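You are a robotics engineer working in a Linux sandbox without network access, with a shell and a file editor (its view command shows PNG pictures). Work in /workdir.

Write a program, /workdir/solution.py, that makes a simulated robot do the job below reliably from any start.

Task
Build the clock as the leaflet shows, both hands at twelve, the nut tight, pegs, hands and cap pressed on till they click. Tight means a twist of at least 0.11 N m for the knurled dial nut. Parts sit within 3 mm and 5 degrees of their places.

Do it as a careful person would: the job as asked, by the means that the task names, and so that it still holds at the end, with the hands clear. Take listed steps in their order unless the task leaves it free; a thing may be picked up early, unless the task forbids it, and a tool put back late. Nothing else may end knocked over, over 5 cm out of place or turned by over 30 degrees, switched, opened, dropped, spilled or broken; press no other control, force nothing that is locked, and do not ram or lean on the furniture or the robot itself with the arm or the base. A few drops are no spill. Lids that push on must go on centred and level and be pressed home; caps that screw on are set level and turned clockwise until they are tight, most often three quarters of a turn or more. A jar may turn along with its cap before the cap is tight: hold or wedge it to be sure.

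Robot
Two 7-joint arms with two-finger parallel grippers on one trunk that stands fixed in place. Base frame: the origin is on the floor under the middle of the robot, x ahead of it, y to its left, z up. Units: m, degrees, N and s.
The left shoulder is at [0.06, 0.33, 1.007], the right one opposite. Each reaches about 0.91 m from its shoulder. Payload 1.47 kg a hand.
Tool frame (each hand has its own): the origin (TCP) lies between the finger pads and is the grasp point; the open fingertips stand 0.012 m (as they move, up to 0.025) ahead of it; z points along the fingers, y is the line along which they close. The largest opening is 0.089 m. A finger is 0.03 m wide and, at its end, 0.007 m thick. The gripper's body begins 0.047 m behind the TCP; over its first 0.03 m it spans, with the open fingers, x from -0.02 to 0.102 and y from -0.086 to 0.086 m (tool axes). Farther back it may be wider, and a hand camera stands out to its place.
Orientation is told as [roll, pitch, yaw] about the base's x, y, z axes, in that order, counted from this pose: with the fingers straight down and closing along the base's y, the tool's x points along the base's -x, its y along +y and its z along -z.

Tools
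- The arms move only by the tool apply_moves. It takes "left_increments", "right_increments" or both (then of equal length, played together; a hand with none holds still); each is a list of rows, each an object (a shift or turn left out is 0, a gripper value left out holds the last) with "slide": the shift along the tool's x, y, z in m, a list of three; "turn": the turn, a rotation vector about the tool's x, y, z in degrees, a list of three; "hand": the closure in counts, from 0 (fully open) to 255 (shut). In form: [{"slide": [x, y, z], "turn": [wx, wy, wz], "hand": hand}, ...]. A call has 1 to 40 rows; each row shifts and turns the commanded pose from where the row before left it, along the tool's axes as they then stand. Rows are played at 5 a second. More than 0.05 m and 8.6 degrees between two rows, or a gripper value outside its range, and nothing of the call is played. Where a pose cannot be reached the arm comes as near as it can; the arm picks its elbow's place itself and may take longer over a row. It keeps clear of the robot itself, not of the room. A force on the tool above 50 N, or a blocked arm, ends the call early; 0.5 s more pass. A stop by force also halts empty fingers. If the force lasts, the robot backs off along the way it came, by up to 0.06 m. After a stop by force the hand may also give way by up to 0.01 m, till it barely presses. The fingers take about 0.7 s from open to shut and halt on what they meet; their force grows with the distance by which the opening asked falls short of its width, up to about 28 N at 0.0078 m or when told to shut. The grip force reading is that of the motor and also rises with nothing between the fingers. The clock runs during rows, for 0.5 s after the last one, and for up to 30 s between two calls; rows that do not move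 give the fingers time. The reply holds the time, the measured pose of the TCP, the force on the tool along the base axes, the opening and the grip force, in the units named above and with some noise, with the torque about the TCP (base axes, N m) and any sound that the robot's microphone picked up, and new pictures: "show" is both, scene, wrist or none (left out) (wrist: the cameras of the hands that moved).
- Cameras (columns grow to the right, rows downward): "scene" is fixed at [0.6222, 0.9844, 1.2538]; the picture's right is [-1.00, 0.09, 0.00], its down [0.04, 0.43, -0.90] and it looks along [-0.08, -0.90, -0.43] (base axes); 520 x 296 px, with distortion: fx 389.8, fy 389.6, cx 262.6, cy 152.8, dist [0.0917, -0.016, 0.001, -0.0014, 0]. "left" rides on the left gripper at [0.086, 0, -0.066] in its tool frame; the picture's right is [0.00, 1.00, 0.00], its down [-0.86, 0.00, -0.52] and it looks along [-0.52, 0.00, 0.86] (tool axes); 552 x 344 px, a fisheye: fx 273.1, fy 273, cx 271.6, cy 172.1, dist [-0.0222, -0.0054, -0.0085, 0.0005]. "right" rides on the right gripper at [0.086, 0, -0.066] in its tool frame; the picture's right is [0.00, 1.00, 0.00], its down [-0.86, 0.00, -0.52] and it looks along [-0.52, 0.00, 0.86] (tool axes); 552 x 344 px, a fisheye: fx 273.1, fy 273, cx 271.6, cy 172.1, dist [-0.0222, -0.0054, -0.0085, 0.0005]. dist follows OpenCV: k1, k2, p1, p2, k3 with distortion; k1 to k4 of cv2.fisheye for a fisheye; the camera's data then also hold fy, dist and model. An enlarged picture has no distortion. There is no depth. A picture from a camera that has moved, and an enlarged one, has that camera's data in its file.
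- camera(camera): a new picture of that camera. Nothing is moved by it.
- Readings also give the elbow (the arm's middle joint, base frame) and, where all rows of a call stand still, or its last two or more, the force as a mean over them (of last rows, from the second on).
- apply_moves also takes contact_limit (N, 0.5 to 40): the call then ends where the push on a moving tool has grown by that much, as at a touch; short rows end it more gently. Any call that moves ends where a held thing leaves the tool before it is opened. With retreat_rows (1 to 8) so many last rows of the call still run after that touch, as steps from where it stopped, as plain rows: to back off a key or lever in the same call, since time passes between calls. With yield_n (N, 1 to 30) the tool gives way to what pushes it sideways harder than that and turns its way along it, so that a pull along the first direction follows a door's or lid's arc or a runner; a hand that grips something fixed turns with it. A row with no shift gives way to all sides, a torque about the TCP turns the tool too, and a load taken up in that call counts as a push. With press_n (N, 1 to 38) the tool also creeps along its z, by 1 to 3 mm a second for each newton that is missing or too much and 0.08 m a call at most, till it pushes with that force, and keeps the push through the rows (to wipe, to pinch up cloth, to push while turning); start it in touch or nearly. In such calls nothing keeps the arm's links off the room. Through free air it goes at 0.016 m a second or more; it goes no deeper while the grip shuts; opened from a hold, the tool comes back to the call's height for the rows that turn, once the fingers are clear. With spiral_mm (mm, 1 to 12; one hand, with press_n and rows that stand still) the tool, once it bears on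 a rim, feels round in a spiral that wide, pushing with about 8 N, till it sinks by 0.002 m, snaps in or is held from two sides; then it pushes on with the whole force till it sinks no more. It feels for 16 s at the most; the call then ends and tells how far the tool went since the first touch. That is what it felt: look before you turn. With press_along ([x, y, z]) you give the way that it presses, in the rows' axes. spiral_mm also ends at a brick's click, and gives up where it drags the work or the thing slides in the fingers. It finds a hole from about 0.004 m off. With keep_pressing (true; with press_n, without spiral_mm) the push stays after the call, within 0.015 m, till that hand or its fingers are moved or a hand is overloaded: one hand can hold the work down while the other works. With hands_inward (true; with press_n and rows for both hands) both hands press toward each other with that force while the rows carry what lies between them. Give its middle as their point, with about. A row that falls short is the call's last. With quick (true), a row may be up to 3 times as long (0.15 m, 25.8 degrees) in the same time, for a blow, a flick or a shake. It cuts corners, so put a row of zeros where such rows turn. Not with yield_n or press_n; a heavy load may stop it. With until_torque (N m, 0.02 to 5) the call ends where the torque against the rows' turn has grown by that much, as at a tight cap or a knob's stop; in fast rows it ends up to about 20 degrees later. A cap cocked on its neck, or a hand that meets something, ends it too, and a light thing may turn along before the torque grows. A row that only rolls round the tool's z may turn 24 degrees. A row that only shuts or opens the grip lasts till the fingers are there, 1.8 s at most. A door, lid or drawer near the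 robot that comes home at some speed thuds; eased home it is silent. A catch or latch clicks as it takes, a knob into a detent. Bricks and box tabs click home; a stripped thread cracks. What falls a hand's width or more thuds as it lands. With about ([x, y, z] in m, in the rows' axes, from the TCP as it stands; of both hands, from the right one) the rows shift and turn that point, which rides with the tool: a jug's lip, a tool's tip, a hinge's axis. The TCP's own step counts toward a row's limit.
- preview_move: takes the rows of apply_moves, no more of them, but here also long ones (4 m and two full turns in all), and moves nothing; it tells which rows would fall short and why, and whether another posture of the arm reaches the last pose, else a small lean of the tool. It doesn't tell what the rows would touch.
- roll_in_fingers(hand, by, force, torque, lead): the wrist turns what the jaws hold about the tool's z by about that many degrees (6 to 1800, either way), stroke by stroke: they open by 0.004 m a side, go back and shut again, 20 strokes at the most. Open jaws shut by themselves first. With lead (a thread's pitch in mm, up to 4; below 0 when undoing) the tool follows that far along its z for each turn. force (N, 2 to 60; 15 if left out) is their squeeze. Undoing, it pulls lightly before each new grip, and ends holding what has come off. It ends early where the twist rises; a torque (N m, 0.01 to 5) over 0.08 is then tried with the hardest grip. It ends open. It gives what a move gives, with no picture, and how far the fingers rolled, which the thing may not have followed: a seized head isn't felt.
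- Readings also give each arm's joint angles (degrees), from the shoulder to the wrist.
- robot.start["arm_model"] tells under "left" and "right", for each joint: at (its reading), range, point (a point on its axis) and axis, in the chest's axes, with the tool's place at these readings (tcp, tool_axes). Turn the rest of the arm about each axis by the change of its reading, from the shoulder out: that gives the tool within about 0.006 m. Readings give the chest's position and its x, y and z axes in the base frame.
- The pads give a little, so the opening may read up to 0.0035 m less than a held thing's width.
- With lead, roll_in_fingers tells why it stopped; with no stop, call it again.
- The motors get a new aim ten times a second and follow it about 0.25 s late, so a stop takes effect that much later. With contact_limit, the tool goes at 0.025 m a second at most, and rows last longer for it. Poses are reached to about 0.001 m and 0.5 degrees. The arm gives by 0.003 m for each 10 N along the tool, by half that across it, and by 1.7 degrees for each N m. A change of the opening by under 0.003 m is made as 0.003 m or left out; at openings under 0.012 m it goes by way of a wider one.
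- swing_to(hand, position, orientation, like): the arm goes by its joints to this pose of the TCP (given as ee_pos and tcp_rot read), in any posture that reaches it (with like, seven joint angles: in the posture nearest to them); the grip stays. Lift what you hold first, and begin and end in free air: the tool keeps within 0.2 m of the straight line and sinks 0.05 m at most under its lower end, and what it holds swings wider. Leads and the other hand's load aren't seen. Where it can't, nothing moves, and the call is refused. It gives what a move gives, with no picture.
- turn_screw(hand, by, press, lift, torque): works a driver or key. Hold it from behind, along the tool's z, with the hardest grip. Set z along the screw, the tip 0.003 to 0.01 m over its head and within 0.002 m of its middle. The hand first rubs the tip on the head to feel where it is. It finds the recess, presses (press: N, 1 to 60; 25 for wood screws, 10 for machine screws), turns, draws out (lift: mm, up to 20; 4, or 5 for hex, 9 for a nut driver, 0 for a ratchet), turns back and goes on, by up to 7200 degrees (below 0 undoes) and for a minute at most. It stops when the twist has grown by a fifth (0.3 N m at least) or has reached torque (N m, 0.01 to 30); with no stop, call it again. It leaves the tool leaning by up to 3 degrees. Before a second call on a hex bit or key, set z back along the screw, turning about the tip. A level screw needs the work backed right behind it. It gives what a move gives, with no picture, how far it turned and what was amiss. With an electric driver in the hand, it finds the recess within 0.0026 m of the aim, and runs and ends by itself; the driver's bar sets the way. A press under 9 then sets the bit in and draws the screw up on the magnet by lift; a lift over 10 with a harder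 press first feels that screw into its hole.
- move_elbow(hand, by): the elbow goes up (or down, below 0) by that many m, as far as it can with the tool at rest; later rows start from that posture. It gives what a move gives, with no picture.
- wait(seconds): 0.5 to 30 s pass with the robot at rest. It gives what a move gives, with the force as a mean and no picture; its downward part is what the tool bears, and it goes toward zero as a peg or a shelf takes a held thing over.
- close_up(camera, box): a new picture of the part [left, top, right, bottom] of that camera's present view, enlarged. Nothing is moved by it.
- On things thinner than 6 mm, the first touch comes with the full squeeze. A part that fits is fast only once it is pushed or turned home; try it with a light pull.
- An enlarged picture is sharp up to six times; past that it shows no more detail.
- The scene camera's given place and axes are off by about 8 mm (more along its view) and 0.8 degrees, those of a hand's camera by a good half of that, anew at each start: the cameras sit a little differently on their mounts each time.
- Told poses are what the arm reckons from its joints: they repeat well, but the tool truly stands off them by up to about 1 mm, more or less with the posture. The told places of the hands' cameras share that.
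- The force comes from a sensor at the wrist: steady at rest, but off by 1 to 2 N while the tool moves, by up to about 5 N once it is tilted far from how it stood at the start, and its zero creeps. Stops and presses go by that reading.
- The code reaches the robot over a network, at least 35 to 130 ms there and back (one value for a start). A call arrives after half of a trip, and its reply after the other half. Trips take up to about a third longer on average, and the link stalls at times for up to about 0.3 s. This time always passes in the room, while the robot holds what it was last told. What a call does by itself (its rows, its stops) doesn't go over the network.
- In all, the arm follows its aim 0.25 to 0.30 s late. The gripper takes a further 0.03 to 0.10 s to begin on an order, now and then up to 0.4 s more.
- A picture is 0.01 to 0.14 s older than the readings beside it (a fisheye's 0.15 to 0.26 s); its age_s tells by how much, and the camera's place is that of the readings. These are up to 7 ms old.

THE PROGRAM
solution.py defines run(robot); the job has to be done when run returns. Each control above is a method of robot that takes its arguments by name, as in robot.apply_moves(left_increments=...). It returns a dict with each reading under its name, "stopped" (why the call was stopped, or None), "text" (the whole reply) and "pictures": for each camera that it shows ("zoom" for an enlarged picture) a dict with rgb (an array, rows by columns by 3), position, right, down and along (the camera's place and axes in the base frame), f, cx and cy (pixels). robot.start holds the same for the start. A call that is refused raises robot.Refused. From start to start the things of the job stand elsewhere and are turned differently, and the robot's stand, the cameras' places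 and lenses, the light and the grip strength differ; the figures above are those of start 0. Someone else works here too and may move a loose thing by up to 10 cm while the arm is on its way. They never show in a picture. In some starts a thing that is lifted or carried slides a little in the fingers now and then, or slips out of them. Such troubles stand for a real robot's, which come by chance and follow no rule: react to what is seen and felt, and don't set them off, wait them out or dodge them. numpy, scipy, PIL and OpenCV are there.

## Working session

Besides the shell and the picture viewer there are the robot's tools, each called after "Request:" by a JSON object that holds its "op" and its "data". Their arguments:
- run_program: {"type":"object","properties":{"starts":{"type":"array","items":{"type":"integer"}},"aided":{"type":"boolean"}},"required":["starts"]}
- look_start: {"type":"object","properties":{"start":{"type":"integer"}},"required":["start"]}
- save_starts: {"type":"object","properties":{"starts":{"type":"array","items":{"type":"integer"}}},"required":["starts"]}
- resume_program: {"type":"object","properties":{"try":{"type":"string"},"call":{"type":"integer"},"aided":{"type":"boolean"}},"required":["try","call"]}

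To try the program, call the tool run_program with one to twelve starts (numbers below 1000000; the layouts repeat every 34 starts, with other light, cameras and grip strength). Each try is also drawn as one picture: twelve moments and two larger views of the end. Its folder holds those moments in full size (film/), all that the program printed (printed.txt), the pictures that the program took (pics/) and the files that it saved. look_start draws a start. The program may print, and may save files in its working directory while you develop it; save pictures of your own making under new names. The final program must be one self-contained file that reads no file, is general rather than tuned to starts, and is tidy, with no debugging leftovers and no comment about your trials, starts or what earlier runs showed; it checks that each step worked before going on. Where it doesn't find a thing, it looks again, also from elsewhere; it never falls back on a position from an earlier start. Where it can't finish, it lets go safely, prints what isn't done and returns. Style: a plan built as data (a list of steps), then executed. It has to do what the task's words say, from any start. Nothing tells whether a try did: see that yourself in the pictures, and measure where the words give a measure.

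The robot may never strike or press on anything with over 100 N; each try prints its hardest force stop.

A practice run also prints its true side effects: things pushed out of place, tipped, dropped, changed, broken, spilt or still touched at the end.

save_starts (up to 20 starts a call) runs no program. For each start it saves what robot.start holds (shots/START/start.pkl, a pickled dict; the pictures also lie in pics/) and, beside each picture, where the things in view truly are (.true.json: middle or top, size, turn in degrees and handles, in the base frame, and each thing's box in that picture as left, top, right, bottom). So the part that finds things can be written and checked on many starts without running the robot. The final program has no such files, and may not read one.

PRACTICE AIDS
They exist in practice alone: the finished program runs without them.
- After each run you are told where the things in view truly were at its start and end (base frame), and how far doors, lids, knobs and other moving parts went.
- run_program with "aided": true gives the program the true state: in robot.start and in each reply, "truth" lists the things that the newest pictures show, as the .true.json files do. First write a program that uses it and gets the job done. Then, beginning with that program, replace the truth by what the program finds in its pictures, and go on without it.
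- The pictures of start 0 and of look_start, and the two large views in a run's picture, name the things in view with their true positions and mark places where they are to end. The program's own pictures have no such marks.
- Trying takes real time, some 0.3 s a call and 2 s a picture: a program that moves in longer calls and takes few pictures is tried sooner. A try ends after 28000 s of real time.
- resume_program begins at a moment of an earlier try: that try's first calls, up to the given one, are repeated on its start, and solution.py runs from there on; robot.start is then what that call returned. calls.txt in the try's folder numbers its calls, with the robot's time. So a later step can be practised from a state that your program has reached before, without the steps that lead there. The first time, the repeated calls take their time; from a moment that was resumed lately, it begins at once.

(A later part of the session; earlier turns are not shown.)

```bash
cd /workdir; cat src/a_core.py src/b_calib.py
```

```text
"""Builds the toy clock of the leaflet with two arms and their hand cameras."""
from contextlib import suppress
from itertools import product

import cv2
import numpy as np
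from scipy.ndimage import binary_erosion, binary_fill_holes, binary_opening, distance_transform_edt, map_coordinates
from scipy.optimize import least_squares
from scipy.spatial.transform import Rotation

MM = 0.001
UP = np.array([0.0, 0.0, 1.0])
FINGERS_DOWN = np.diag([-1.0, 1.0, -1.0])
WIDEST = 0.0888


class Trouble(Exception):
    """Something did not work out; the step may be tried again."""


class OutOfSight(Trouble):
    """No camera can be brought over a place."""


# ---------------------------------------------------------------- geometry

def unit(v):
    v = np.asarray(v, float)
    return v / np.linalg.norm(v)


def spin(axis, degrees):
    return Rotation.from_rotvec(unit(axis) * np.radians(degrees)).as_matrix()


def level(heading):
    """The horizontal unit vector with this heading."""
    return np.array([np.cos(np.radians(heading)), np.sin(np.radians(heading)), 0.0])


def heading_of(v):
    return np.degrees(np.arctan2(v[1], v[0]))


def apart(a, b):
    """The distance between points, seen from above."""
    return np.linalg.norm((a - b)[..., :2], axis=-1)


def wrap(degrees, period=360.0):
    return (degrees + period / 2) % period - period / 2


def angle_between(a, b):
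    return np.degrees(np.arccos(np.clip(unit(a) @ unit(b), -1, 1)))


def lean(heading, tilt):
    """Tool axes with the camera's side toward the heading and the fingers leaning that way."""
    return spin(UP, heading + 180) @ spin([0, 1, 0], tilt) @ FINGERS_DOWN


def axes_about(z, x=(1.0, 0.0, 0.0)):
    """Axes with the given z, and x as near as can be to the given one."""
    z = unit(z)
    y = np.cross(z, x)
    y = unit(y if np.linalg.norm(y) > 1e-6 else np.cross(z, [0.0, 1.0, 0.0]))
    return np.column_stack([np.cross(y, z), y, z])


def circle(radius, height=0.0, count=36):
    a = np.arange(count) * 2 * np.pi / count
    return np.column_stack([radius * np.cos(a), radius * np.sin(a), np.full(count, height)])


def cylinder(radius, low, high):
    return np.vstack([circle(radius, low), circle(radius, high)])


def block(xs, ys, zs):
    return np.array([[x, y, z] for x in xs for y in ys for z in zs], float)


class Pose:
    """A place and three axes."""

    def __init__(self, p=(0.0, 0.0, 0.0), R=None):
        self.p = np.array(p, float)
        self.R = np.eye(3) if R is None else np.array(R, float)

    def __call__(self, points):
        return self.p + np.asarray(points, float) @ self.R.T

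    def __matmul__(self, other):
        return Pose(self(other.p), self.R @ other.R)

    def __add__(self, shift):
        return Pose(self.p + shift, self.R)

    def local(self, points):
        return (np.asarray(points, float) - self.p) @ self.R

    def inverse(self):
        return Pose(-self.p @ self.R, self.R.T)

    def nudged(self, change):
        """Shifted and turned along its own axes by six numbers (m, rad)."""
        return self @ Pose(change[:3], Rotation.from_rotvec(change[3:6]).as_matrix())

    def turned(self, axis, degrees, about):
        R = spin(axis, degrees)
        return Pose(about + R @ (self.p - about), R @ self.R)

    def turn_to(self, other):
        """The rotation vector (degrees, own axes) that leads to the other pose."""
        return Rotation.from_matrix(self.R.T @ other.R).as_rotvec(degrees=True)


def tip_reach(opening):
    """How far the fingertips stand ahead of the TCP: they swing on 55 mm links."""
    return np.sqrt(0.055 ** 2 - (opening / 2 - 0.009) ** 2) - 0.0299


def finger_boxes(opening):
    """The two fingers as boxes in the tool's frame: lowest and highest corner of each."""
    boxes = MM * np.array([[[-16, 0, -11], [16, 7, 0]], [[-16, 0, -40], [16, 8, -11]],
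                           [[-9, 0, -70], [9, 13, -10.5]]]) + [0, opening / 2, tip_reach(opening)]
    return np.vstack([boxes, np.sort(boxes * [1, -1, 1], axis=1)])


def hand_boxes(opening):
    """The whole hand as boxes in the tool's frame: fingers, their links, body, camera and wrist."""
    links = MM * np.array([[[-17, 0, -55], [17, 21, -38]], [[-19, 0, -75], [19, 37, -52]],
                           [[-12, 0, -100], [12, 53, -61]]]) + [0, opening / 2, tip_reach(opening)]
    body = MM * np.array([[[-21, -53, -120], [28, 53, -47]], [[-58, -42, -150], [45, 42, -82]],
                          [[0, -48, -105], [112, 48, -62]], [[-46, -46, -300], [46, 46, -120]]])
    return np.vstack([finger_boxes(opening), links, np.sort(links * [1, -1, 1], axis=1), body])


def gap_to_boxes(points, boxes):
    """How far the nearest of the points is from any of the boxes; below 0 inside one."""
    beyond = np.maximum(boxes[:, 0] - points[:, None], points[:, None] - boxes[:, 1])
    gaps = np.linalg.norm(np.maximum(beyond, 0), axis=2) + np.minimum(beyond.max(axis=2), 0)
    return gaps.min(initial=1.0)


def lowest(pose, boxes):
    """The height of the lowest corner of boxes that ride with a pose."""
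    return pose.p[2] + (boxes * pose.R[2]).min(axis=1).sum(axis=1).min()


# ---------------------------------------------------------------- pictures

# Colours as (red - green, green - blue) over the brightest channel.
PALETTE = {"grey": (0.0, 0.0), "wood": (0.19, 0.21), "orange": (0.41, 0.28), "yellow": (0.21, 0.48),
           "red": (0.54, 0.0), "teal": (-0.52, -0.02), "blue": (-0.23, -0.34)}


def told_pose(picture):
    axes = np.column_stack([picture["right"], picture["down"], picture["along"]])
    return Pose(picture["position"], Rotation.from_matrix(axes).as_matrix())


class View:
    """An enlarged picture, the place of its camera, and the hands that stand in its way."""

    def __init__(self, picture, pose, grey=1.0, hands=(), shades=PALETTE):
        self.rgb = (np.asarray(picture["rgb"]) / grey).astype(np.float32)
        self.f = picture["f"]
        self.c = np.array([picture["cx"], picture["cy"]], float)
        self.pose, self.hands, self.shades, self.tints = pose, list(hands), shades, {}
        smooth = cv2.GaussianBlur(self.rgb, (0, 0), 0.9)
        self.light = np.log(smooth.mean(axis=2) + 15.0)
        self.warmth = np.log(smooth[..., :2].sum(axis=2) + 30.0) - 0.6 * np.log(smooth[..., 2] + 15.0)
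        self.chroma = -np.diff(smooth, axis=2) / (smooth.max(axis=2, keepdims=True) + 12.0)

    def tint(self, colour, rivals=tuple(PALETTE)):
        """For each pixel 1 at this colour, falling to 0 at any of the others."""
        shade = self.shades[colour]
        if (shade, rivals) not in self.tints:
            gaps = {name: np.subtract(shade, PALETTE[name]) for name in rivals if name != colour}
            shares = [(self.chroma - PALETTE[name]) @ gap / (gap @ gap) for name, gap in gaps.items()]
            self.tints[shade, rivals] = np.clip(np.min(shares, axis=0), 0.0, 1.0).astype(np.float32)
        return self.tints[shade, rivals]

    def shade_at(self, points):
        return [np.median(sample(self.chroma[..., channel], self.pixels(points))) for channel in (0, 1)]

    def colourful(self):
        """1 where something stands on the grey of the table and the trays."""
        return (np.linalg.norm(self.chroma, axis=2) > 0.14).astype(np.float32)

    def silhouette(self, pieces, margin):
        mask = np.zeros(self.light.shape, np.float32)
        width = max(1, int(2 * margin * self.scale_at(pieces[0].mean(axis=0))))
        for piece in pieces:
            hull = cv2.convexHull(np.round(self.pixels(piece)).astype(np.int32))
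            cv2.polylines(cv2.fillConvexPoly(mask, hull, 1.0), [hull], True, 1.0, width)
        return mask

    def unhidden(self, points, margin=0.6 * MM):
        """Which of the points are in the picture and not behind a finger."""
        seen = self.shows(self.pixels(points), 4)
        for hand, opening in self.hands:
            eye = hand.local(self.pose.p)
            ray = hand.local(points) - eye
            for box in finger_boxes(opening) + [[-margin], [margin]]:
                cuts = (box - eye) / np.where(ray == 0, 1e-9, ray)[..., None, :]
                enter, leave = cuts.min(axis=-2).max(axis=-1), cuts.max(axis=-2).min(axis=-1)
                seen &= (enter > leave) | (enter > 1) | (leave < 0)
        return seen

    def pixels(self, points, pose=None):
        d = (pose or self.pose).local(points)
        return self.c + self.f * d[..., :2] / np.maximum(d[..., 2:], 1e-3)

    def rays(self, pixels):
        d = (np.asarray(pixels, float) - self.c) / self.f
        return np.concatenate([d, np.ones_like(d[..., :1])], axis=-1) @ self.pose.R.T

    def on_plane(self, pixels, point, normal=UP):
        d = self.rays(pixels)
        return self.pose.p + d * ((point - self.pose.p) @ normal / (d @ normal))[..., None]

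    def shows(self, pixels, margin=2):
        far = np.array(self.rgb.shape[1::-1]) - 1 - margin
        return np.all((pixels >= margin) & (pixels <= far), axis=-1)

    def scale_at(self, point):
        """Pixels per metre at a point."""
        return self.f / self.pose.local(point)[2]


class Chart:
    """A view redrawn on a plane: columns run along the plane's x, rows along its y."""

    def __init__(self, view, plane, half, pitch):
        self.plane, self.pitch = plane, pitch
        self.middle = int(round(half / pitch))
        cells = np.arange(2 * self.middle + 1)
        self.grid = self.points(np.stack(np.meshgrid(cells, cells), axis=-1))
        source = view.pixels(self.grid)
        self.valid, self.source = view.shows(source).astype(np.float32), source.astype(np.float32)
        self.rgb = self.drawn(view.rgb)

    def drawn(self, field):
        return cv2.remap(field, self.source, None, cv2.INTER_LINEAR, borderMode=cv2.BORDER_REPLICATE)

    def points(self, cells):
        flat = (np.asarray(cells, float) - self.middle) * self.pitch
        return self.plane.p + flat @ self.plane.R[:, :2].T

    def cells(self, points):
        return self.plane.local(points)[..., :2] / self.pitch + self.middle

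    def blurred(self, field, size):
        return cv2.GaussianBlur(field, (0, 0), size / self.pitch)


def sample(field, pixels):
    return map_coordinates(field, [pixels[..., 1], pixels[..., 0]], order=1, mode="nearest")


def falling_edges(field, pixels, normals, reach):
    """Where the field falls most steeply along each normal: the offsets and the slopes."""
    steps = np.arange(-reach - 1, reach + 1.01, 0.5)
    profile = sample(field, pixels[:, None] + steps[None, :, None] * normals[:, None])
    slope = profile[:, :-2] - profile[:, 2:]
    best = np.argmax(slope[:, 1:-1] * (1 - 0.3 * (steps[2:-2] / reach) ** 2), axis=1) + 1
    a, b, c = (slope[np.arange(len(best)), best + k] for k in (-1, 0, 1))
    return steps[best + 1] + 0.5 * np.clip(0.5 * (a - c) / np.minimum(a - 2 * b + c, -1e-9), -1, 1), b


def peaks(field, above, apart):
    """Local maxima, the highest first, as (column, row)."""
    size = 2 * int(apart) + 1
    top = (field > above) & (field >= cv2.dilate(field, np.ones((size, size), np.uint8)))
    rows, columns = np.nonzero(top)
    return np.column_stack([columns, rows])[np.argsort(-field[rows, columns])].astype(float)


def outline(view, pieces, spacing):
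    """Samples of the outline of some convex pieces: two corners and a share for each, and its normal."""
    hulls, ends, shares, normals, first = [], [], [], [], 0
    for piece in pieces:
        pixels = view.pixels(piece).astype(np.float32)
        order = cv2.convexHull(pixels, clockwise=False, returnPoints=False).ravel()
        sides = pixels[np.roll(order, -1)] - pixels[order]
        lengths = np.maximum(np.linalg.norm(sides, axis=1), 1e-6)
        outward = sides @ [[0, -1], [1, 0]] / lengths[:, None]
        walk = np.arange(spacing / 2, lengths.sum(), spacing)
        side = np.searchsorted(np.cumsum(lengths), walk).clip(0, len(order) - 1)
        shares.append(1 - (np.cumsum(lengths)[side] - walk) / lengths[side])
        ends.append(first + np.column_stack([order[side], np.roll(order, -1)[side]]))
        normals.append(outward[side])
        hulls.append((outward, np.sum(outward * pixels[order], axis=1)))
        first += len(piece)
    owner = np.repeat(np.arange(len(pieces)), [len(share) for share in shares])
    ends, shares, normals = np.vstack(ends), np.concatenate(shares), np.vstack(normals)
    points = between(pieces, ends, shares)
    free, outside = view.unhidden(points), view.pixels(points) + 2.0 * normals
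    for index, (outward, offsets) in enumerate(hulls):
        free &= (owner == index) | ((outside @ outward.T - offsets).max(axis=1) > 1.0)
    return ends[free], shares[free], normals[free]


def between(pieces, ends, shares):
    corners = np.vstack(pieces)
    return corners[ends[:, 0]] * (1 - shares[:, None]) + corners[ends[:, 1]] * shares[:, None]


def fit_outline(sights, guess, spread, reaches=(3.0, 1.5, 0.8, 0.5), steep=0.08):
    """Fits a shape's numbers so that its outline lies where the pictures' fields fall off.

    Each sight is a view, a field in it and a function from the numbers to convex pieces; edges are
    sought within the reaches (mm). Returns the numbers and the share of the outline that lies on an edge.
    """
    count = len(guess)
    blurs = [0.0015 * np.linalg.norm(shape(guess)[0][0] - view.pose.p) for view, _, shape in sights]
    guess, spread = np.r_[guess, np.zeros(len(sights))], np.r_[spread, blurs]
    x = guess.copy()

    def misses(numbers):
        """How far the edges lie from the outline, which blur may swell a little in each sight."""
        return np.concatenate([np.zeros(0)] + [
            (np.sum((view.pixels(between(shape(numbers), ends, shares)) - pixels) * normals, axis=1)
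             + numbers[count + index] * scale) / max(0.12 * MM * scale, 0.5)
            for index, view, shape, scale, ends, shares, normals, pixels in marks])

    for reach in reaches:
        marks, total = [], 0
        for index, (view, field, shape) in enumerate(sights):
            pieces = shape(x)
            scale = view.scale_at(pieces[0].mean(axis=0))
            size = np.ptp(view.pixels(np.vstack(pieces)), axis=0).max()
            ends, shares, normals = outline(view, pieces, max(size / 40, 2.0))
            total += len(ends)
            if len(ends):
                pixels = view.pixels(between(pieces, ends, shares)) + x[count + index] * scale * normals
                offsets, slopes = falling_edges(field, pixels, normals, max(np.ceil(reach * MM * scale), 2))
                found = slopes > np.clip(0.3 * np.percentile(slopes, 80), 0.3 * steep, steep)
                marks.append((index, view, shape, scale, ends[found], shares[found], normals[found],
                              (pixels + offsets[:, None] * normals)[found]))
        for _ in range(3):
            miss = misses(x)
            slopes = np.column_stack([(misses(x + 1e-3 * step) - miss) / 1e-3 for step in np.diag(spread)])
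            weights = 0.1 / (1 + (miss / max(1.5, 2.0 * reach)) ** 2)
< truncated lines 348-469 >
...stride = 25
        raise Trouble(f"the {self.side} arm finds no way")

    def swing_to(self, pose, joints):
        turn = Rotation.from_matrix(pose.R @ FINGERS_DOWN).as_euler("xyz", degrees=True)
        return self.checked(self.robot.swing_to(hand=self.side, position=pose.p.tolist(),
                                                orientation=turn.tolist(), like=joints.tolist()))

    def rows(self, poses, step, sweep):
        rows, last = [], self.pose
        for pose in poses:
            shift, turn = pose.p - last.p, last.turn_to(pose)
            count = int(max(1, np.ceil(np.linalg.norm(shift) / step),
                            np.ceil(np.linalg.norm(turn) / sweep)))
            axes = last.R
            for _ in range(count):
                rows.append({"slide": (shift @ axes / count).tolist(), "turn": (turn / count).tolist()})
                axes = axes @ Rotation.from_rotvec(turn / count, degrees=True).as_matrix()
            last = pose
        return rows

    def checked(self, reply, may_stop=False):
        self.read(reply)
        if "out of reach" in reply["text"]:
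            raise Trouble(f"the {self.side} arm falls short")
        if reply["stopped"] and not (may_stop and "asked" in reply["stopped"]):
            raise Trouble(reply["stopped"])
        return reply

    def play(self, rows, **options):
        for first in range(0, len(rows), 40):
            reply = self.robot.apply_moves(**{self.side + "_increments": rows[first:first + 40]}, **options)
            if self.checked(reply, may_stop=bool(options))["stopped"]:
                break
        return reply

    def move(self, *poses, step=0.04, sweep=8.0, opening=None, rest=1, **options):
        """Goes through the poses in straight lines and returns the reply."""
        rows = self.rows(poses, step, sweep) + [{"slide": [0, 0, 0]} for _ in range(rest)]
        if opening is not None:
            rows[0]["hand"] = self.counts(opening)
        return self.play(rows, **options)

    def shift(self, by, **options):
        return self.move(self.pose + by, **options)

    def pause(self):
        """Stands still for a fresh reading, and ends a push."""
        return self.move(self.pose)

    def settle(self, pose, within=0.25 * MM, tries=7):
        """Repeats a small move until the measured pose is the wanted one; height matters less."""
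        for count in range(tries):
            miss = (pose.p - self.pose.p) * [1, 1, 0.5]
            if (np.linalg.norm(miss) < within * (1 + 0.1 * count)
                    and np.linalg.norm(self.pose.turn_to(pose)) < 0.45):
                break
            share = 0.6 if np.linalg.norm(miss) < MM else 1.0
            turn = np.radians(self.pose.turn_to(pose))
            self.move(self.pose.nudged(share * np.r_[self.pose.local(pose.p), turn]), step=0.005)

    def lower(self, goal, limit=2.5, step=1.5 * MM):
        """Goes down to the goal or to a touch; returns how far above the goal it ended."""
        self.move(goal, step=step, contact_limit=limit)
        return self.pose.p[2] - goal.p[2]

    def rise(self, height):
        self.move(self.pose + min(height, 0.015) * UP, self.pose + height * UP, step=0.01)

    def give(self, load):
        """How far the aim must lie beyond the tool for it to push straight down with this load (N)."""
        return -load * MM * (UP + 0.44 * level(self.bearing(self.pose.p)))

    def press(self, most, travel, point):
        """Pushes down in steps until a click, keeping a point of the tool from wandering; returns its way down."""
        start, spot, idle, pushed = self.pose.p, self.pose(point), self.force, np.zeros(3)
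        for _ in range(24):
            load, moved = self.force - idle, self.pose(point) - spot
            trace(round(load[2]), round(-1000 * moved[2], 1))
            if self.clicked or load[2] > most or -moved[2] > travel or np.linalg.norm(moved[:2]) > 3 * MM:
                break
            step = self.give(3.0) + (0.3 * load * MM - 0.6 * moved) * [1, 1, 0]
            self.shift(step, step=1.5 * MM)
            pushed += step
        log('press', traced(), mm3(moved), self.clicked)
        with suppress(Trouble):                        # a part that sits fast may hold the hand back
            self.shift(self.pose.p - start - pushed, step=6 * MM)
        return -moved[2]

    @staticmethod
    def counts(opening):
        return int(np.clip(round(255 * (1 - opening / WIDEST)), 0, 255))

    def holds(self):
        """Whether the fingers still squeeze something of the gripped part's width; rubber is too soft to feel."""
        width, felt = self.grip.width, self.squeeze > 3 or self.grip.part.soft
        return felt and max(0.5 * width, width - 6 * MM) < self.opening < width + 3 * MM

    def jaws(self, opening, rest=1):
        return self.play([{"hand": self.counts(opening)}] + [{"slide": [0, 0, 0]}] * rest)

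    # -- sight

    @property
    def told_mount(self):
        return Pose(np.mean([mount.p for mount in self.told_mounts], axis=0),
                    Rotation.from_matrix([mount.R for mount in self.told_mounts]).mean().as_matrix())

    @property
    def mount(self):
        """The camera's place on the tool."""
        return self.told_mount.nudged(self.mount_error)

    def picture(self, point, radius):
        """An enlarged picture of a ball about a point that is given in the tool's frame."""
        d = self.mount.local(point)
        off_axis = np.arctan2(np.hypot(d[0], d[1]), d[2])
        bent = off_axis * (1 + np.polyval(np.r_[self.lens["dist"][::-1], 0], off_axis ** 2))
        middle = [self.lens["cx"], self.lens["cy"]] + self.lens["f"] * bent * unit(d[:2] + 1e-9)
        half = np.clip(self.lens["f"] * np.arctan2(radius, np.linalg.norm(d)), 40, 171)
        middle = np.clip(middle, half, self.frame_size - half)
        reply = self.robot.close_up(camera=self.side, box=np.r_[middle - half, middle + half].tolist())
        return reply["pictures"]["zoom"]

    def view(self, point, radius):
        picture = self.picture(self.pose.local(point), radius)
        return View(picture, told_pose(picture).nudged(self.mount_error), self.grey,
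                    [(self.pose, self.opening)], self.shades)

    def hand_view(self, point, radius):
        """Like view, with the point and the result in the tool's frame."""
        return View(self.picture(point, radius), self.mount, self.grey, [(Pose(), self.opening)], self.shades)

    def aim(self, point, distance, heading, tilt=25.0, above=10.0, aside=0.0):
        """A pose that shows the point from this distance, so many degrees off the camera's axis."""
        R, mount = lean(heading, tilt), self.mount
        sight = mount.R @ spin([1, 0, 0], above) @ spin([0, 1, 0], aside) @ UP
        return Pose(point - R @ (mount.p + distance * sight), R)


# ---------------------------------------------------------------- holes

def brightness(rgb):
    return np.log(rgb.mean(axis=-1) + 15.0)


def dark_holes(chart, radius):
    """The middles of round dark spots of about this radius on an even, lighter ground."""
    light = chart.blurred(brightness(chart.rgb), 0.25 * MM)
    depth = chart.blurred(light, 2.0 * radius) - chart.blurred(light, 0.5 * radius)
    spokes = circle(1.0, count=24)[:, :2]
    size, found = radius / chart.pitch, []
    for middle in peaks(depth * chart.valid, 0.15, size)[:150]:
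        around = middle + 1.6 * size * spokes
        ground = sample(light, around)
        if sample(chart.valid, around).min() < 0.5 or np.percentile(ground, 15) - sample(light, middle[None]) < 0.3:
            continue
        plain, width = -np.exp(light), size
        for _ in range(2):
            offsets, _ = falling_edges(plain, middle + width * spokes, spokes, 0.5 * size)
            terms, kept = np.column_stack([spokes, np.ones(len(spokes))]), np.ones(len(spokes), bool)
            for _ in range(3):
                change = np.linalg.lstsq(terms[kept], offsets[kept], rcond=None)[0]
                misfit = np.abs(offsets - terms @ change)
                kept = misfit <= np.percentile(misfit, 75)
            middle, width = middle + change[:2], width + change[2]
        if 0.7 < width / size < 1.35 and np.median(misfit) < 0.08 * size:
            found.append(middle)
    return chart.points(np.reshape(found, (-1, 2)))


def ring_places(ring):
    """The twelve places of a ring given as x, y, z, radius and heading of the first place."""
    return ring[:3] + ring[3] * np.array([level(ring[4] - 30 * hour) for hour in range(12)])


def rings_among(holes, least=9):
    """Level rings of twelve places, of about the clock's size, on which enough of the holes lie."""
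    flat, rings = holes[:, 0] + 1j * holes[:, 1], []
    hours = np.exp(2j * np.pi * np.arange(12) / 12)
    for a in flat:
        for b in flat[(abs(flat - a) > 0.024) & (abs(flat - a) < 0.042)]:
            spoke = (b - a) / (hours[1] - 1)
            middle = a - spoke
            if any(abs(middle - complex(*ring[:2])) < 0.02 for ring in rings):
                continue
            for slack in (0.006, 0.003):
                gaps = abs((middle + spoke * hours)[:, None] - flat)
                seen = gaps.min(axis=1) < slack
                if seen.sum() < least:
                    break
                terms = np.column_stack([np.ones(seen.sum()), hours[seen]])
                middle, spoke = np.linalg.lstsq(terms, flat[gaps.argmin(axis=1)[seen]], rcond=None)[0]
            else:
                rings.append(np.array([middle.real, middle.imag, holes[0, 2], abs(spoke),
                                       np.degrees(np.angle(spoke))]))
    return rings


def match(places, holes, slack):
    """Pairs of places and holes that lie near each other: their two lists of indices."""
    if not len(holes):
        return np.zeros(0, int), np.zeros(0, int)
    gaps = np.linalg.norm(places[:, None] - holes, axis=2)
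    near = np.nonzero(gaps.min(axis=1) < slack)[0]
    return near, gaps.argmin(axis=1)[near]


# ---------------------------------------------------------------- calibration

# Straight stretches of a finger's outline: tool x, distance from the pad, distance from the tip.
FINGER_EDGES = MM * np.array([[[-14.62, -0.05, -28.0], [-14.62, -0.05, -8.0]],
                              [[-9.0, -0.06, -1.44], [9.0, -0.06, -1.44]],
                              [[15.55, 3.0, -2.24], [15.55, 6.2, -2.24]],
                              [[15.86, 6.89, -11.0], [15.86, 6.89, -6.0]]])


def on_finger(points, opening, sign):
    return (points + [0.0, opening / 2, tip_reach(opening)]) * [1, sign, 1]


def finger_marks(view, opening, reach):
    """Pixels on the fingers' straight edges: (finger, edge, pixels) for each edge that is seen."""
    dark = -cv2.GaussianBlur(view.rgb.mean(axis=2), (0, 0), 0.8)
    marks = []
    for sign in (-1, 1):
        inside = view.pixels(on_finger(MM * np.array([0.0, 4.0, -12.0]), opening, sign))
        for edge in FINGER_EDGES:
            pixels = view.pixels(on_finger(np.linspace(*edge, 8), opening, sign))
            if not view.shows(pixels, 12).all():
                continue
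            normal = unit((pixels[-1] - pixels[0]) @ [[0, 1], [-1, 0]])
            normal *= np.sign(normal @ (pixels.mean(axis=0) - inside))
            offsets, slopes = falling_edges(dark, pixels, np.tile(normal, (8, 1)), reach)
            pixels = pixels + offsets[:, None] * normal
            good = (slopes > 10) & (sample(dark, pixels - 4 * normal) > -70)
            marks.append((sign, edge, pixels[good]))
    return marks


def solve_mount(arm, ring, sightings, finger_views):
    """Fits the camera's error on its mount, and the ring, to the holes and the fingers seen."""
    told_mount = arm.told_mount

    def misfits(x, marks):
        error, places = x[5:11], ring_places(x[:5])
        parts = [(view.pixels(places[hours], told.nudged(error)) - pixels).ravel() / 2
                 for view, told, hours, pixels in sightings]
        parts.append(error / np.repeat([6 * MM, 0.008], 3))
        for (view, opening), change, seen in zip(finger_views, x[11:], marks):
            parts.append([change / (0.03 * MM if opening > WIDEST - MM else 0.3 * MM)])
            for sign, edge, pixels in seen:
                a, b = view.pixels(on_finger(edge, opening + change, sign), told_mount.nudged(error))
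                parts.append((pixels - a) @ unit((b - a) @ [[0, 1], [-1, 0]]))
        return np.concatenate(parts)

    x, marks = np.r_[ring, arm.mount_error, np.zeros(len(finger_views))], [[] for _ in finger_views]
    steps = np.r_[[MM] * 4, 1.0, [MM] * (len(x) - 5)]
    for reach in (2.5 * MM, 1.0 * MM, 0.4 * MM, None):
        x = least_squares(misfits, x, x_scale=steps, loss="soft_l1", args=(marks,)).x
        if reach:
            for view, _ in finger_views:
                view.pose = told_mount.nudged(x[5:11])
            marks = [finger_marks(view, opening + change, reach * view.f / 0.11)
                     for (view, opening), change in zip(finger_views, x[11:])]
    count = sum(len(pixels) for seen in marks for _, _, pixels in seen)
    left = np.abs(misfits(x, marks))
    holes = sum(pixels.size for _, _, _, pixels in sightings)
    if count < 80 or np.percentile(left[:holes], 95) > 1.5 or np.median(left[holes:]) > 0.6:
        raise Trouble("the camera's place on the hand is unsure")
    return x[:5], x[5:11]


def calibrate(arm, ring):
    """Finds how the camera sits on the hand, and returns the case's ring of holes."""
    bearing, sightings, finger_views = arm.bearing(ring[:3]), [], []
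    for shift, distance, swing, tilt in ((0.0, 0.30, 0, 25), (0.05, 0.26, 0, 25), (-0.05, 0.26, 0, 25),
                                         (0.0, 0.26, 30, 35), (0.0, 0.26, -30, 35), (0.0, 0.20, 0, 25)):
        arm.move(arm.aim(ring[:3] + shift * level(bearing + 90), distance, bearing + swing, tilt), rest=3)
        picture = arm.picture(arm.pose.local(ring[:3]), 0.085)
        told = told_pose(picture)
        arm.told_mounts.append(arm.pose.inverse() @ told)
        view = View(picture, told.nudged(arm.mount_error))
        holes = dark_holes(Chart(view, Pose(ring[:3]), 0.11, 0.3 * MM), 0.042 * ring[3])
        for seen in rings_among(holes, 7)[:1]:
            seen[4] = ring[4] + wrap(seen[4] - ring[4], 30)
            hours, found = match(ring_places(seen), holes, 2 * MM)
            sightings.append((view, told, hours, view.pixels(holes[found])))
    for opening, sides, radius in ((0.014, [0], 0.025), (0.044, [0], 0.04), (WIDEST, [-1, 1], 0.03)):
        arm.jaws(opening)
        for side in sides:
            middle = [0.0, side * opening / 2, tip_reach(opening) - 0.008]
            finger_views.append((arm.hand_view(middle, radius), arm.opening))
    if len(sightings) < 4:
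        raise Trouble("the case's holes are not seen well enough")
    ring, arm.mount_error = solve_mount(arm, ring, sightings, finger_views)
    return ring
```

```bash
cd /workdir; sed -n 346,472p src/a_core.py
```

```text
            slopes = np.column_stack([(misses(x + 1e-3 * step) - miss) / 1e-3 for step in np.diag(spread)])
            weights = 0.1 / (1 + (miss / max(1.5, 2.0 * reach)) ** 2)
            x = x - spread * np.linalg.solve(slopes.T @ (weights[:, None] * slopes) + np.eye(len(x)),
                                             slopes.T @ (weights * miss) + (x - guess) / spread)
    return x[:count], np.sum(np.abs(misses(x)) < 2.5) / max(total, 12)


# ---------------------------------------------------------------- the arms

class Linkage:
    """The joints of one arm, to choose a posture with the elbow up."""

    def __init__(self, start, side):
        model, chest = start["arm_model"][side], np.array(start["chest position"])
        self.zero, self.limits = np.radians(model["at"]), np.radians(model["range"])
        self.points = np.array(model["point"]) + chest
        self.axes = np.array([unit(axis) for axis in model["axis"]])
        self.tool = Pose(model["tcp"] + chest, np.array(model["tool_axes"]).T)
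        self.sense = np.array([-1, 1, -1, 1, -1, 1, -1]) if side == "left" else np.ones(7)

    def forward(self, joints):
        moved, points, axes = Pose(), [], []
        for point, axis, angle in zip(self.points, self.axes, joints - self.zero):
            points.append(moved(point))
            axes.append(moved.R @ axis)
            R = moved.R @ cv2.Rodrigues(axis * angle)[0]
            moved = Pose(points[-1] - R @ point, R)
        return moved @ self.tool, np.array(points), np.array(axes)

    def solve(self, goal, joints):
        for count in range(50):
            tool, points, axes = self.forward(joints)
            miss = np.r_[goal.p - tool.p, 0.3 * cv2.Rodrigues(goal.R @ tool.R.T)[0].ravel()]
            jacobian = np.vstack([np.cross(axes, tool.p - points).T, 0.3 * axes.T])
            inverse = jacobian.T @ np.linalg.inv(jacobian @ jacobian.T + 1e-4 * np.eye(6))
            step = inverse @ miss
            if count < 35:
                step -= 0.5 * joints[2] * (np.eye(7) - inverse @ jacobian)[:, 2]
            step *= min(1.0, 0.3 / max(np.abs(step).max(), 1e-9))
            joints = np.clip(joints + step, self.limits[:, 0] + 0.03, self.limits[:, 1] - 0.03)
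            if np.abs(step).max() < 1e-3:
                break
        return joints, np.linalg.norm(miss)

    def posture(self, goal):
        bearing = heading_of(goal.p - self.points[0])
        wrist = np.radians(wrap(bearing - heading_of(np.cross(UP, goal.R[:, 1]))))
        options = []
        for roll, bend in ((0, 1.0), (1.3, 0.8), (-1.3, 0.8), (0, -0.3)):
            seed = np.array([np.radians(bearing), 0.5, 0, 1.4, roll, bend,
                             np.clip(wrist - roll, -2.9, 2.9)])
            joints, miss = self.solve(goal, seed * self.sense)
            options.append((1000 * miss + 0.3 * abs(joints[4]) + abs(joints[2]), joints))
        return np.degrees(min(options, key=lambda option: option[0])[1])


class Arm:
    """One arm with its gripper and its camera."""

    def __init__(self, robot, side):
        self.robot, self.side = robot, side
        self.linkage = Linkage(robot.start, side)
        self.shoulder = self.linkage.points[0]
        self.grip, self.clicked = None, False
        self.read(robot.start)
        self.lens = {key: robot.start["pictures"][side][key] for key in ("f", "cx", "cy", "dist")}
        self.frame_size = np.array(robot.start["pictures"][side]["rgb"].shape[1::-1])
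        self.told_mounts = [self.pose.inverse() @ told_pose(robot.start["pictures"][side])]
        self.mount_error, self.grey, self.shades = np.zeros(6), np.ones(3), dict(PALETTE)

    def read(self, reply):
        if self.side + "_ee_pos" in reply:
            get = lambda name: np.array(reply[f"{self.side}_{name}"], float)
            turn = Rotation.from_euler("xyz", get("tcp_rot"), degrees=True).as_matrix()
            self.pose = Pose(get("ee_pos"), turn @ FINGERS_DOWN)
            self.force, self.moment = get("force"), get("moment")
            self.opening, self.squeeze = float(get("opening")), float(get("grasp_force"))
            self.joints = get("joint angles")
        self.clicked |= "snap" in reply["text"] or "click" in reply["text"]
        return reply

    # -- reach

    def stretch(self, pose):
        """The distance from the shoulder to the wrist; the straight arm measures 0.649 m."""
        z = pose.R[:, 2]
        d = pose.p - 0.247 * z - self.shoulder
        return np.hypot(d @ z, np.linalg.norm(d - (d @ z) * z) - 0.076)

    def reaches(self, pose):
        return 0.25 < self.stretch(pose) < 0.632

    def can_take(self, pose):
        """Whether the joints allow the pose; slower to tell than the reach."""
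        tool = self.linkage.forward(np.radians(self.linkage.posture(pose)))[0]
        return np.linalg.norm(tool.p - pose.p) < MM and np.linalg.norm(tool.turn_to(pose)) < 0.5

    def bearing(self, point):
        return heading_of(point - self.shoulder)

    # -- motion

    def swing(self, goal, floor):
        """Goes by the joints, elbow up, to a pose over the goal, with the hand above the floor all the way."""
        boxes = hand_boxes(self.opening)
        for spare in np.arange(0.01, 0.2, 0.02):
            if lowest(self.pose, boxes) < floor + spare - 0.005:
                self.shift((floor + spare - lowest(self.pose, boxes)) * UP, step=0.025, rest=0)
            end = goal + max(0.0, floor + spare - lowest(goal, boxes)) * UP
            joints = self.linkage.posture(end)
            if all(lowest(self.linkage.forward(np.radians(angles))[0], boxes) > floor - 0.005
                   for angles in np.linspace(self.joints, joints, 12)):
                break
        stride = 160
        for _ in range(10):
            strides = np.ceil(np.abs(joints - self.joints).max() / stride)
            try:
                if strides <= 1:
                    return self.swing_to(end, joints)
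                nearer = self.joints + (joints - self.joints) / strides
                self.swing_to(self.linkage.forward(np.radians(nearer))[0], nearer)
                stride = 160
            except self.robot.Refused:                 # a sharply bent wrist has to unfold a little first
                stride = 25
        raise Trouble(f"the {self.side} arm finds no way")

    def swing_to(self, pose, joints):
```

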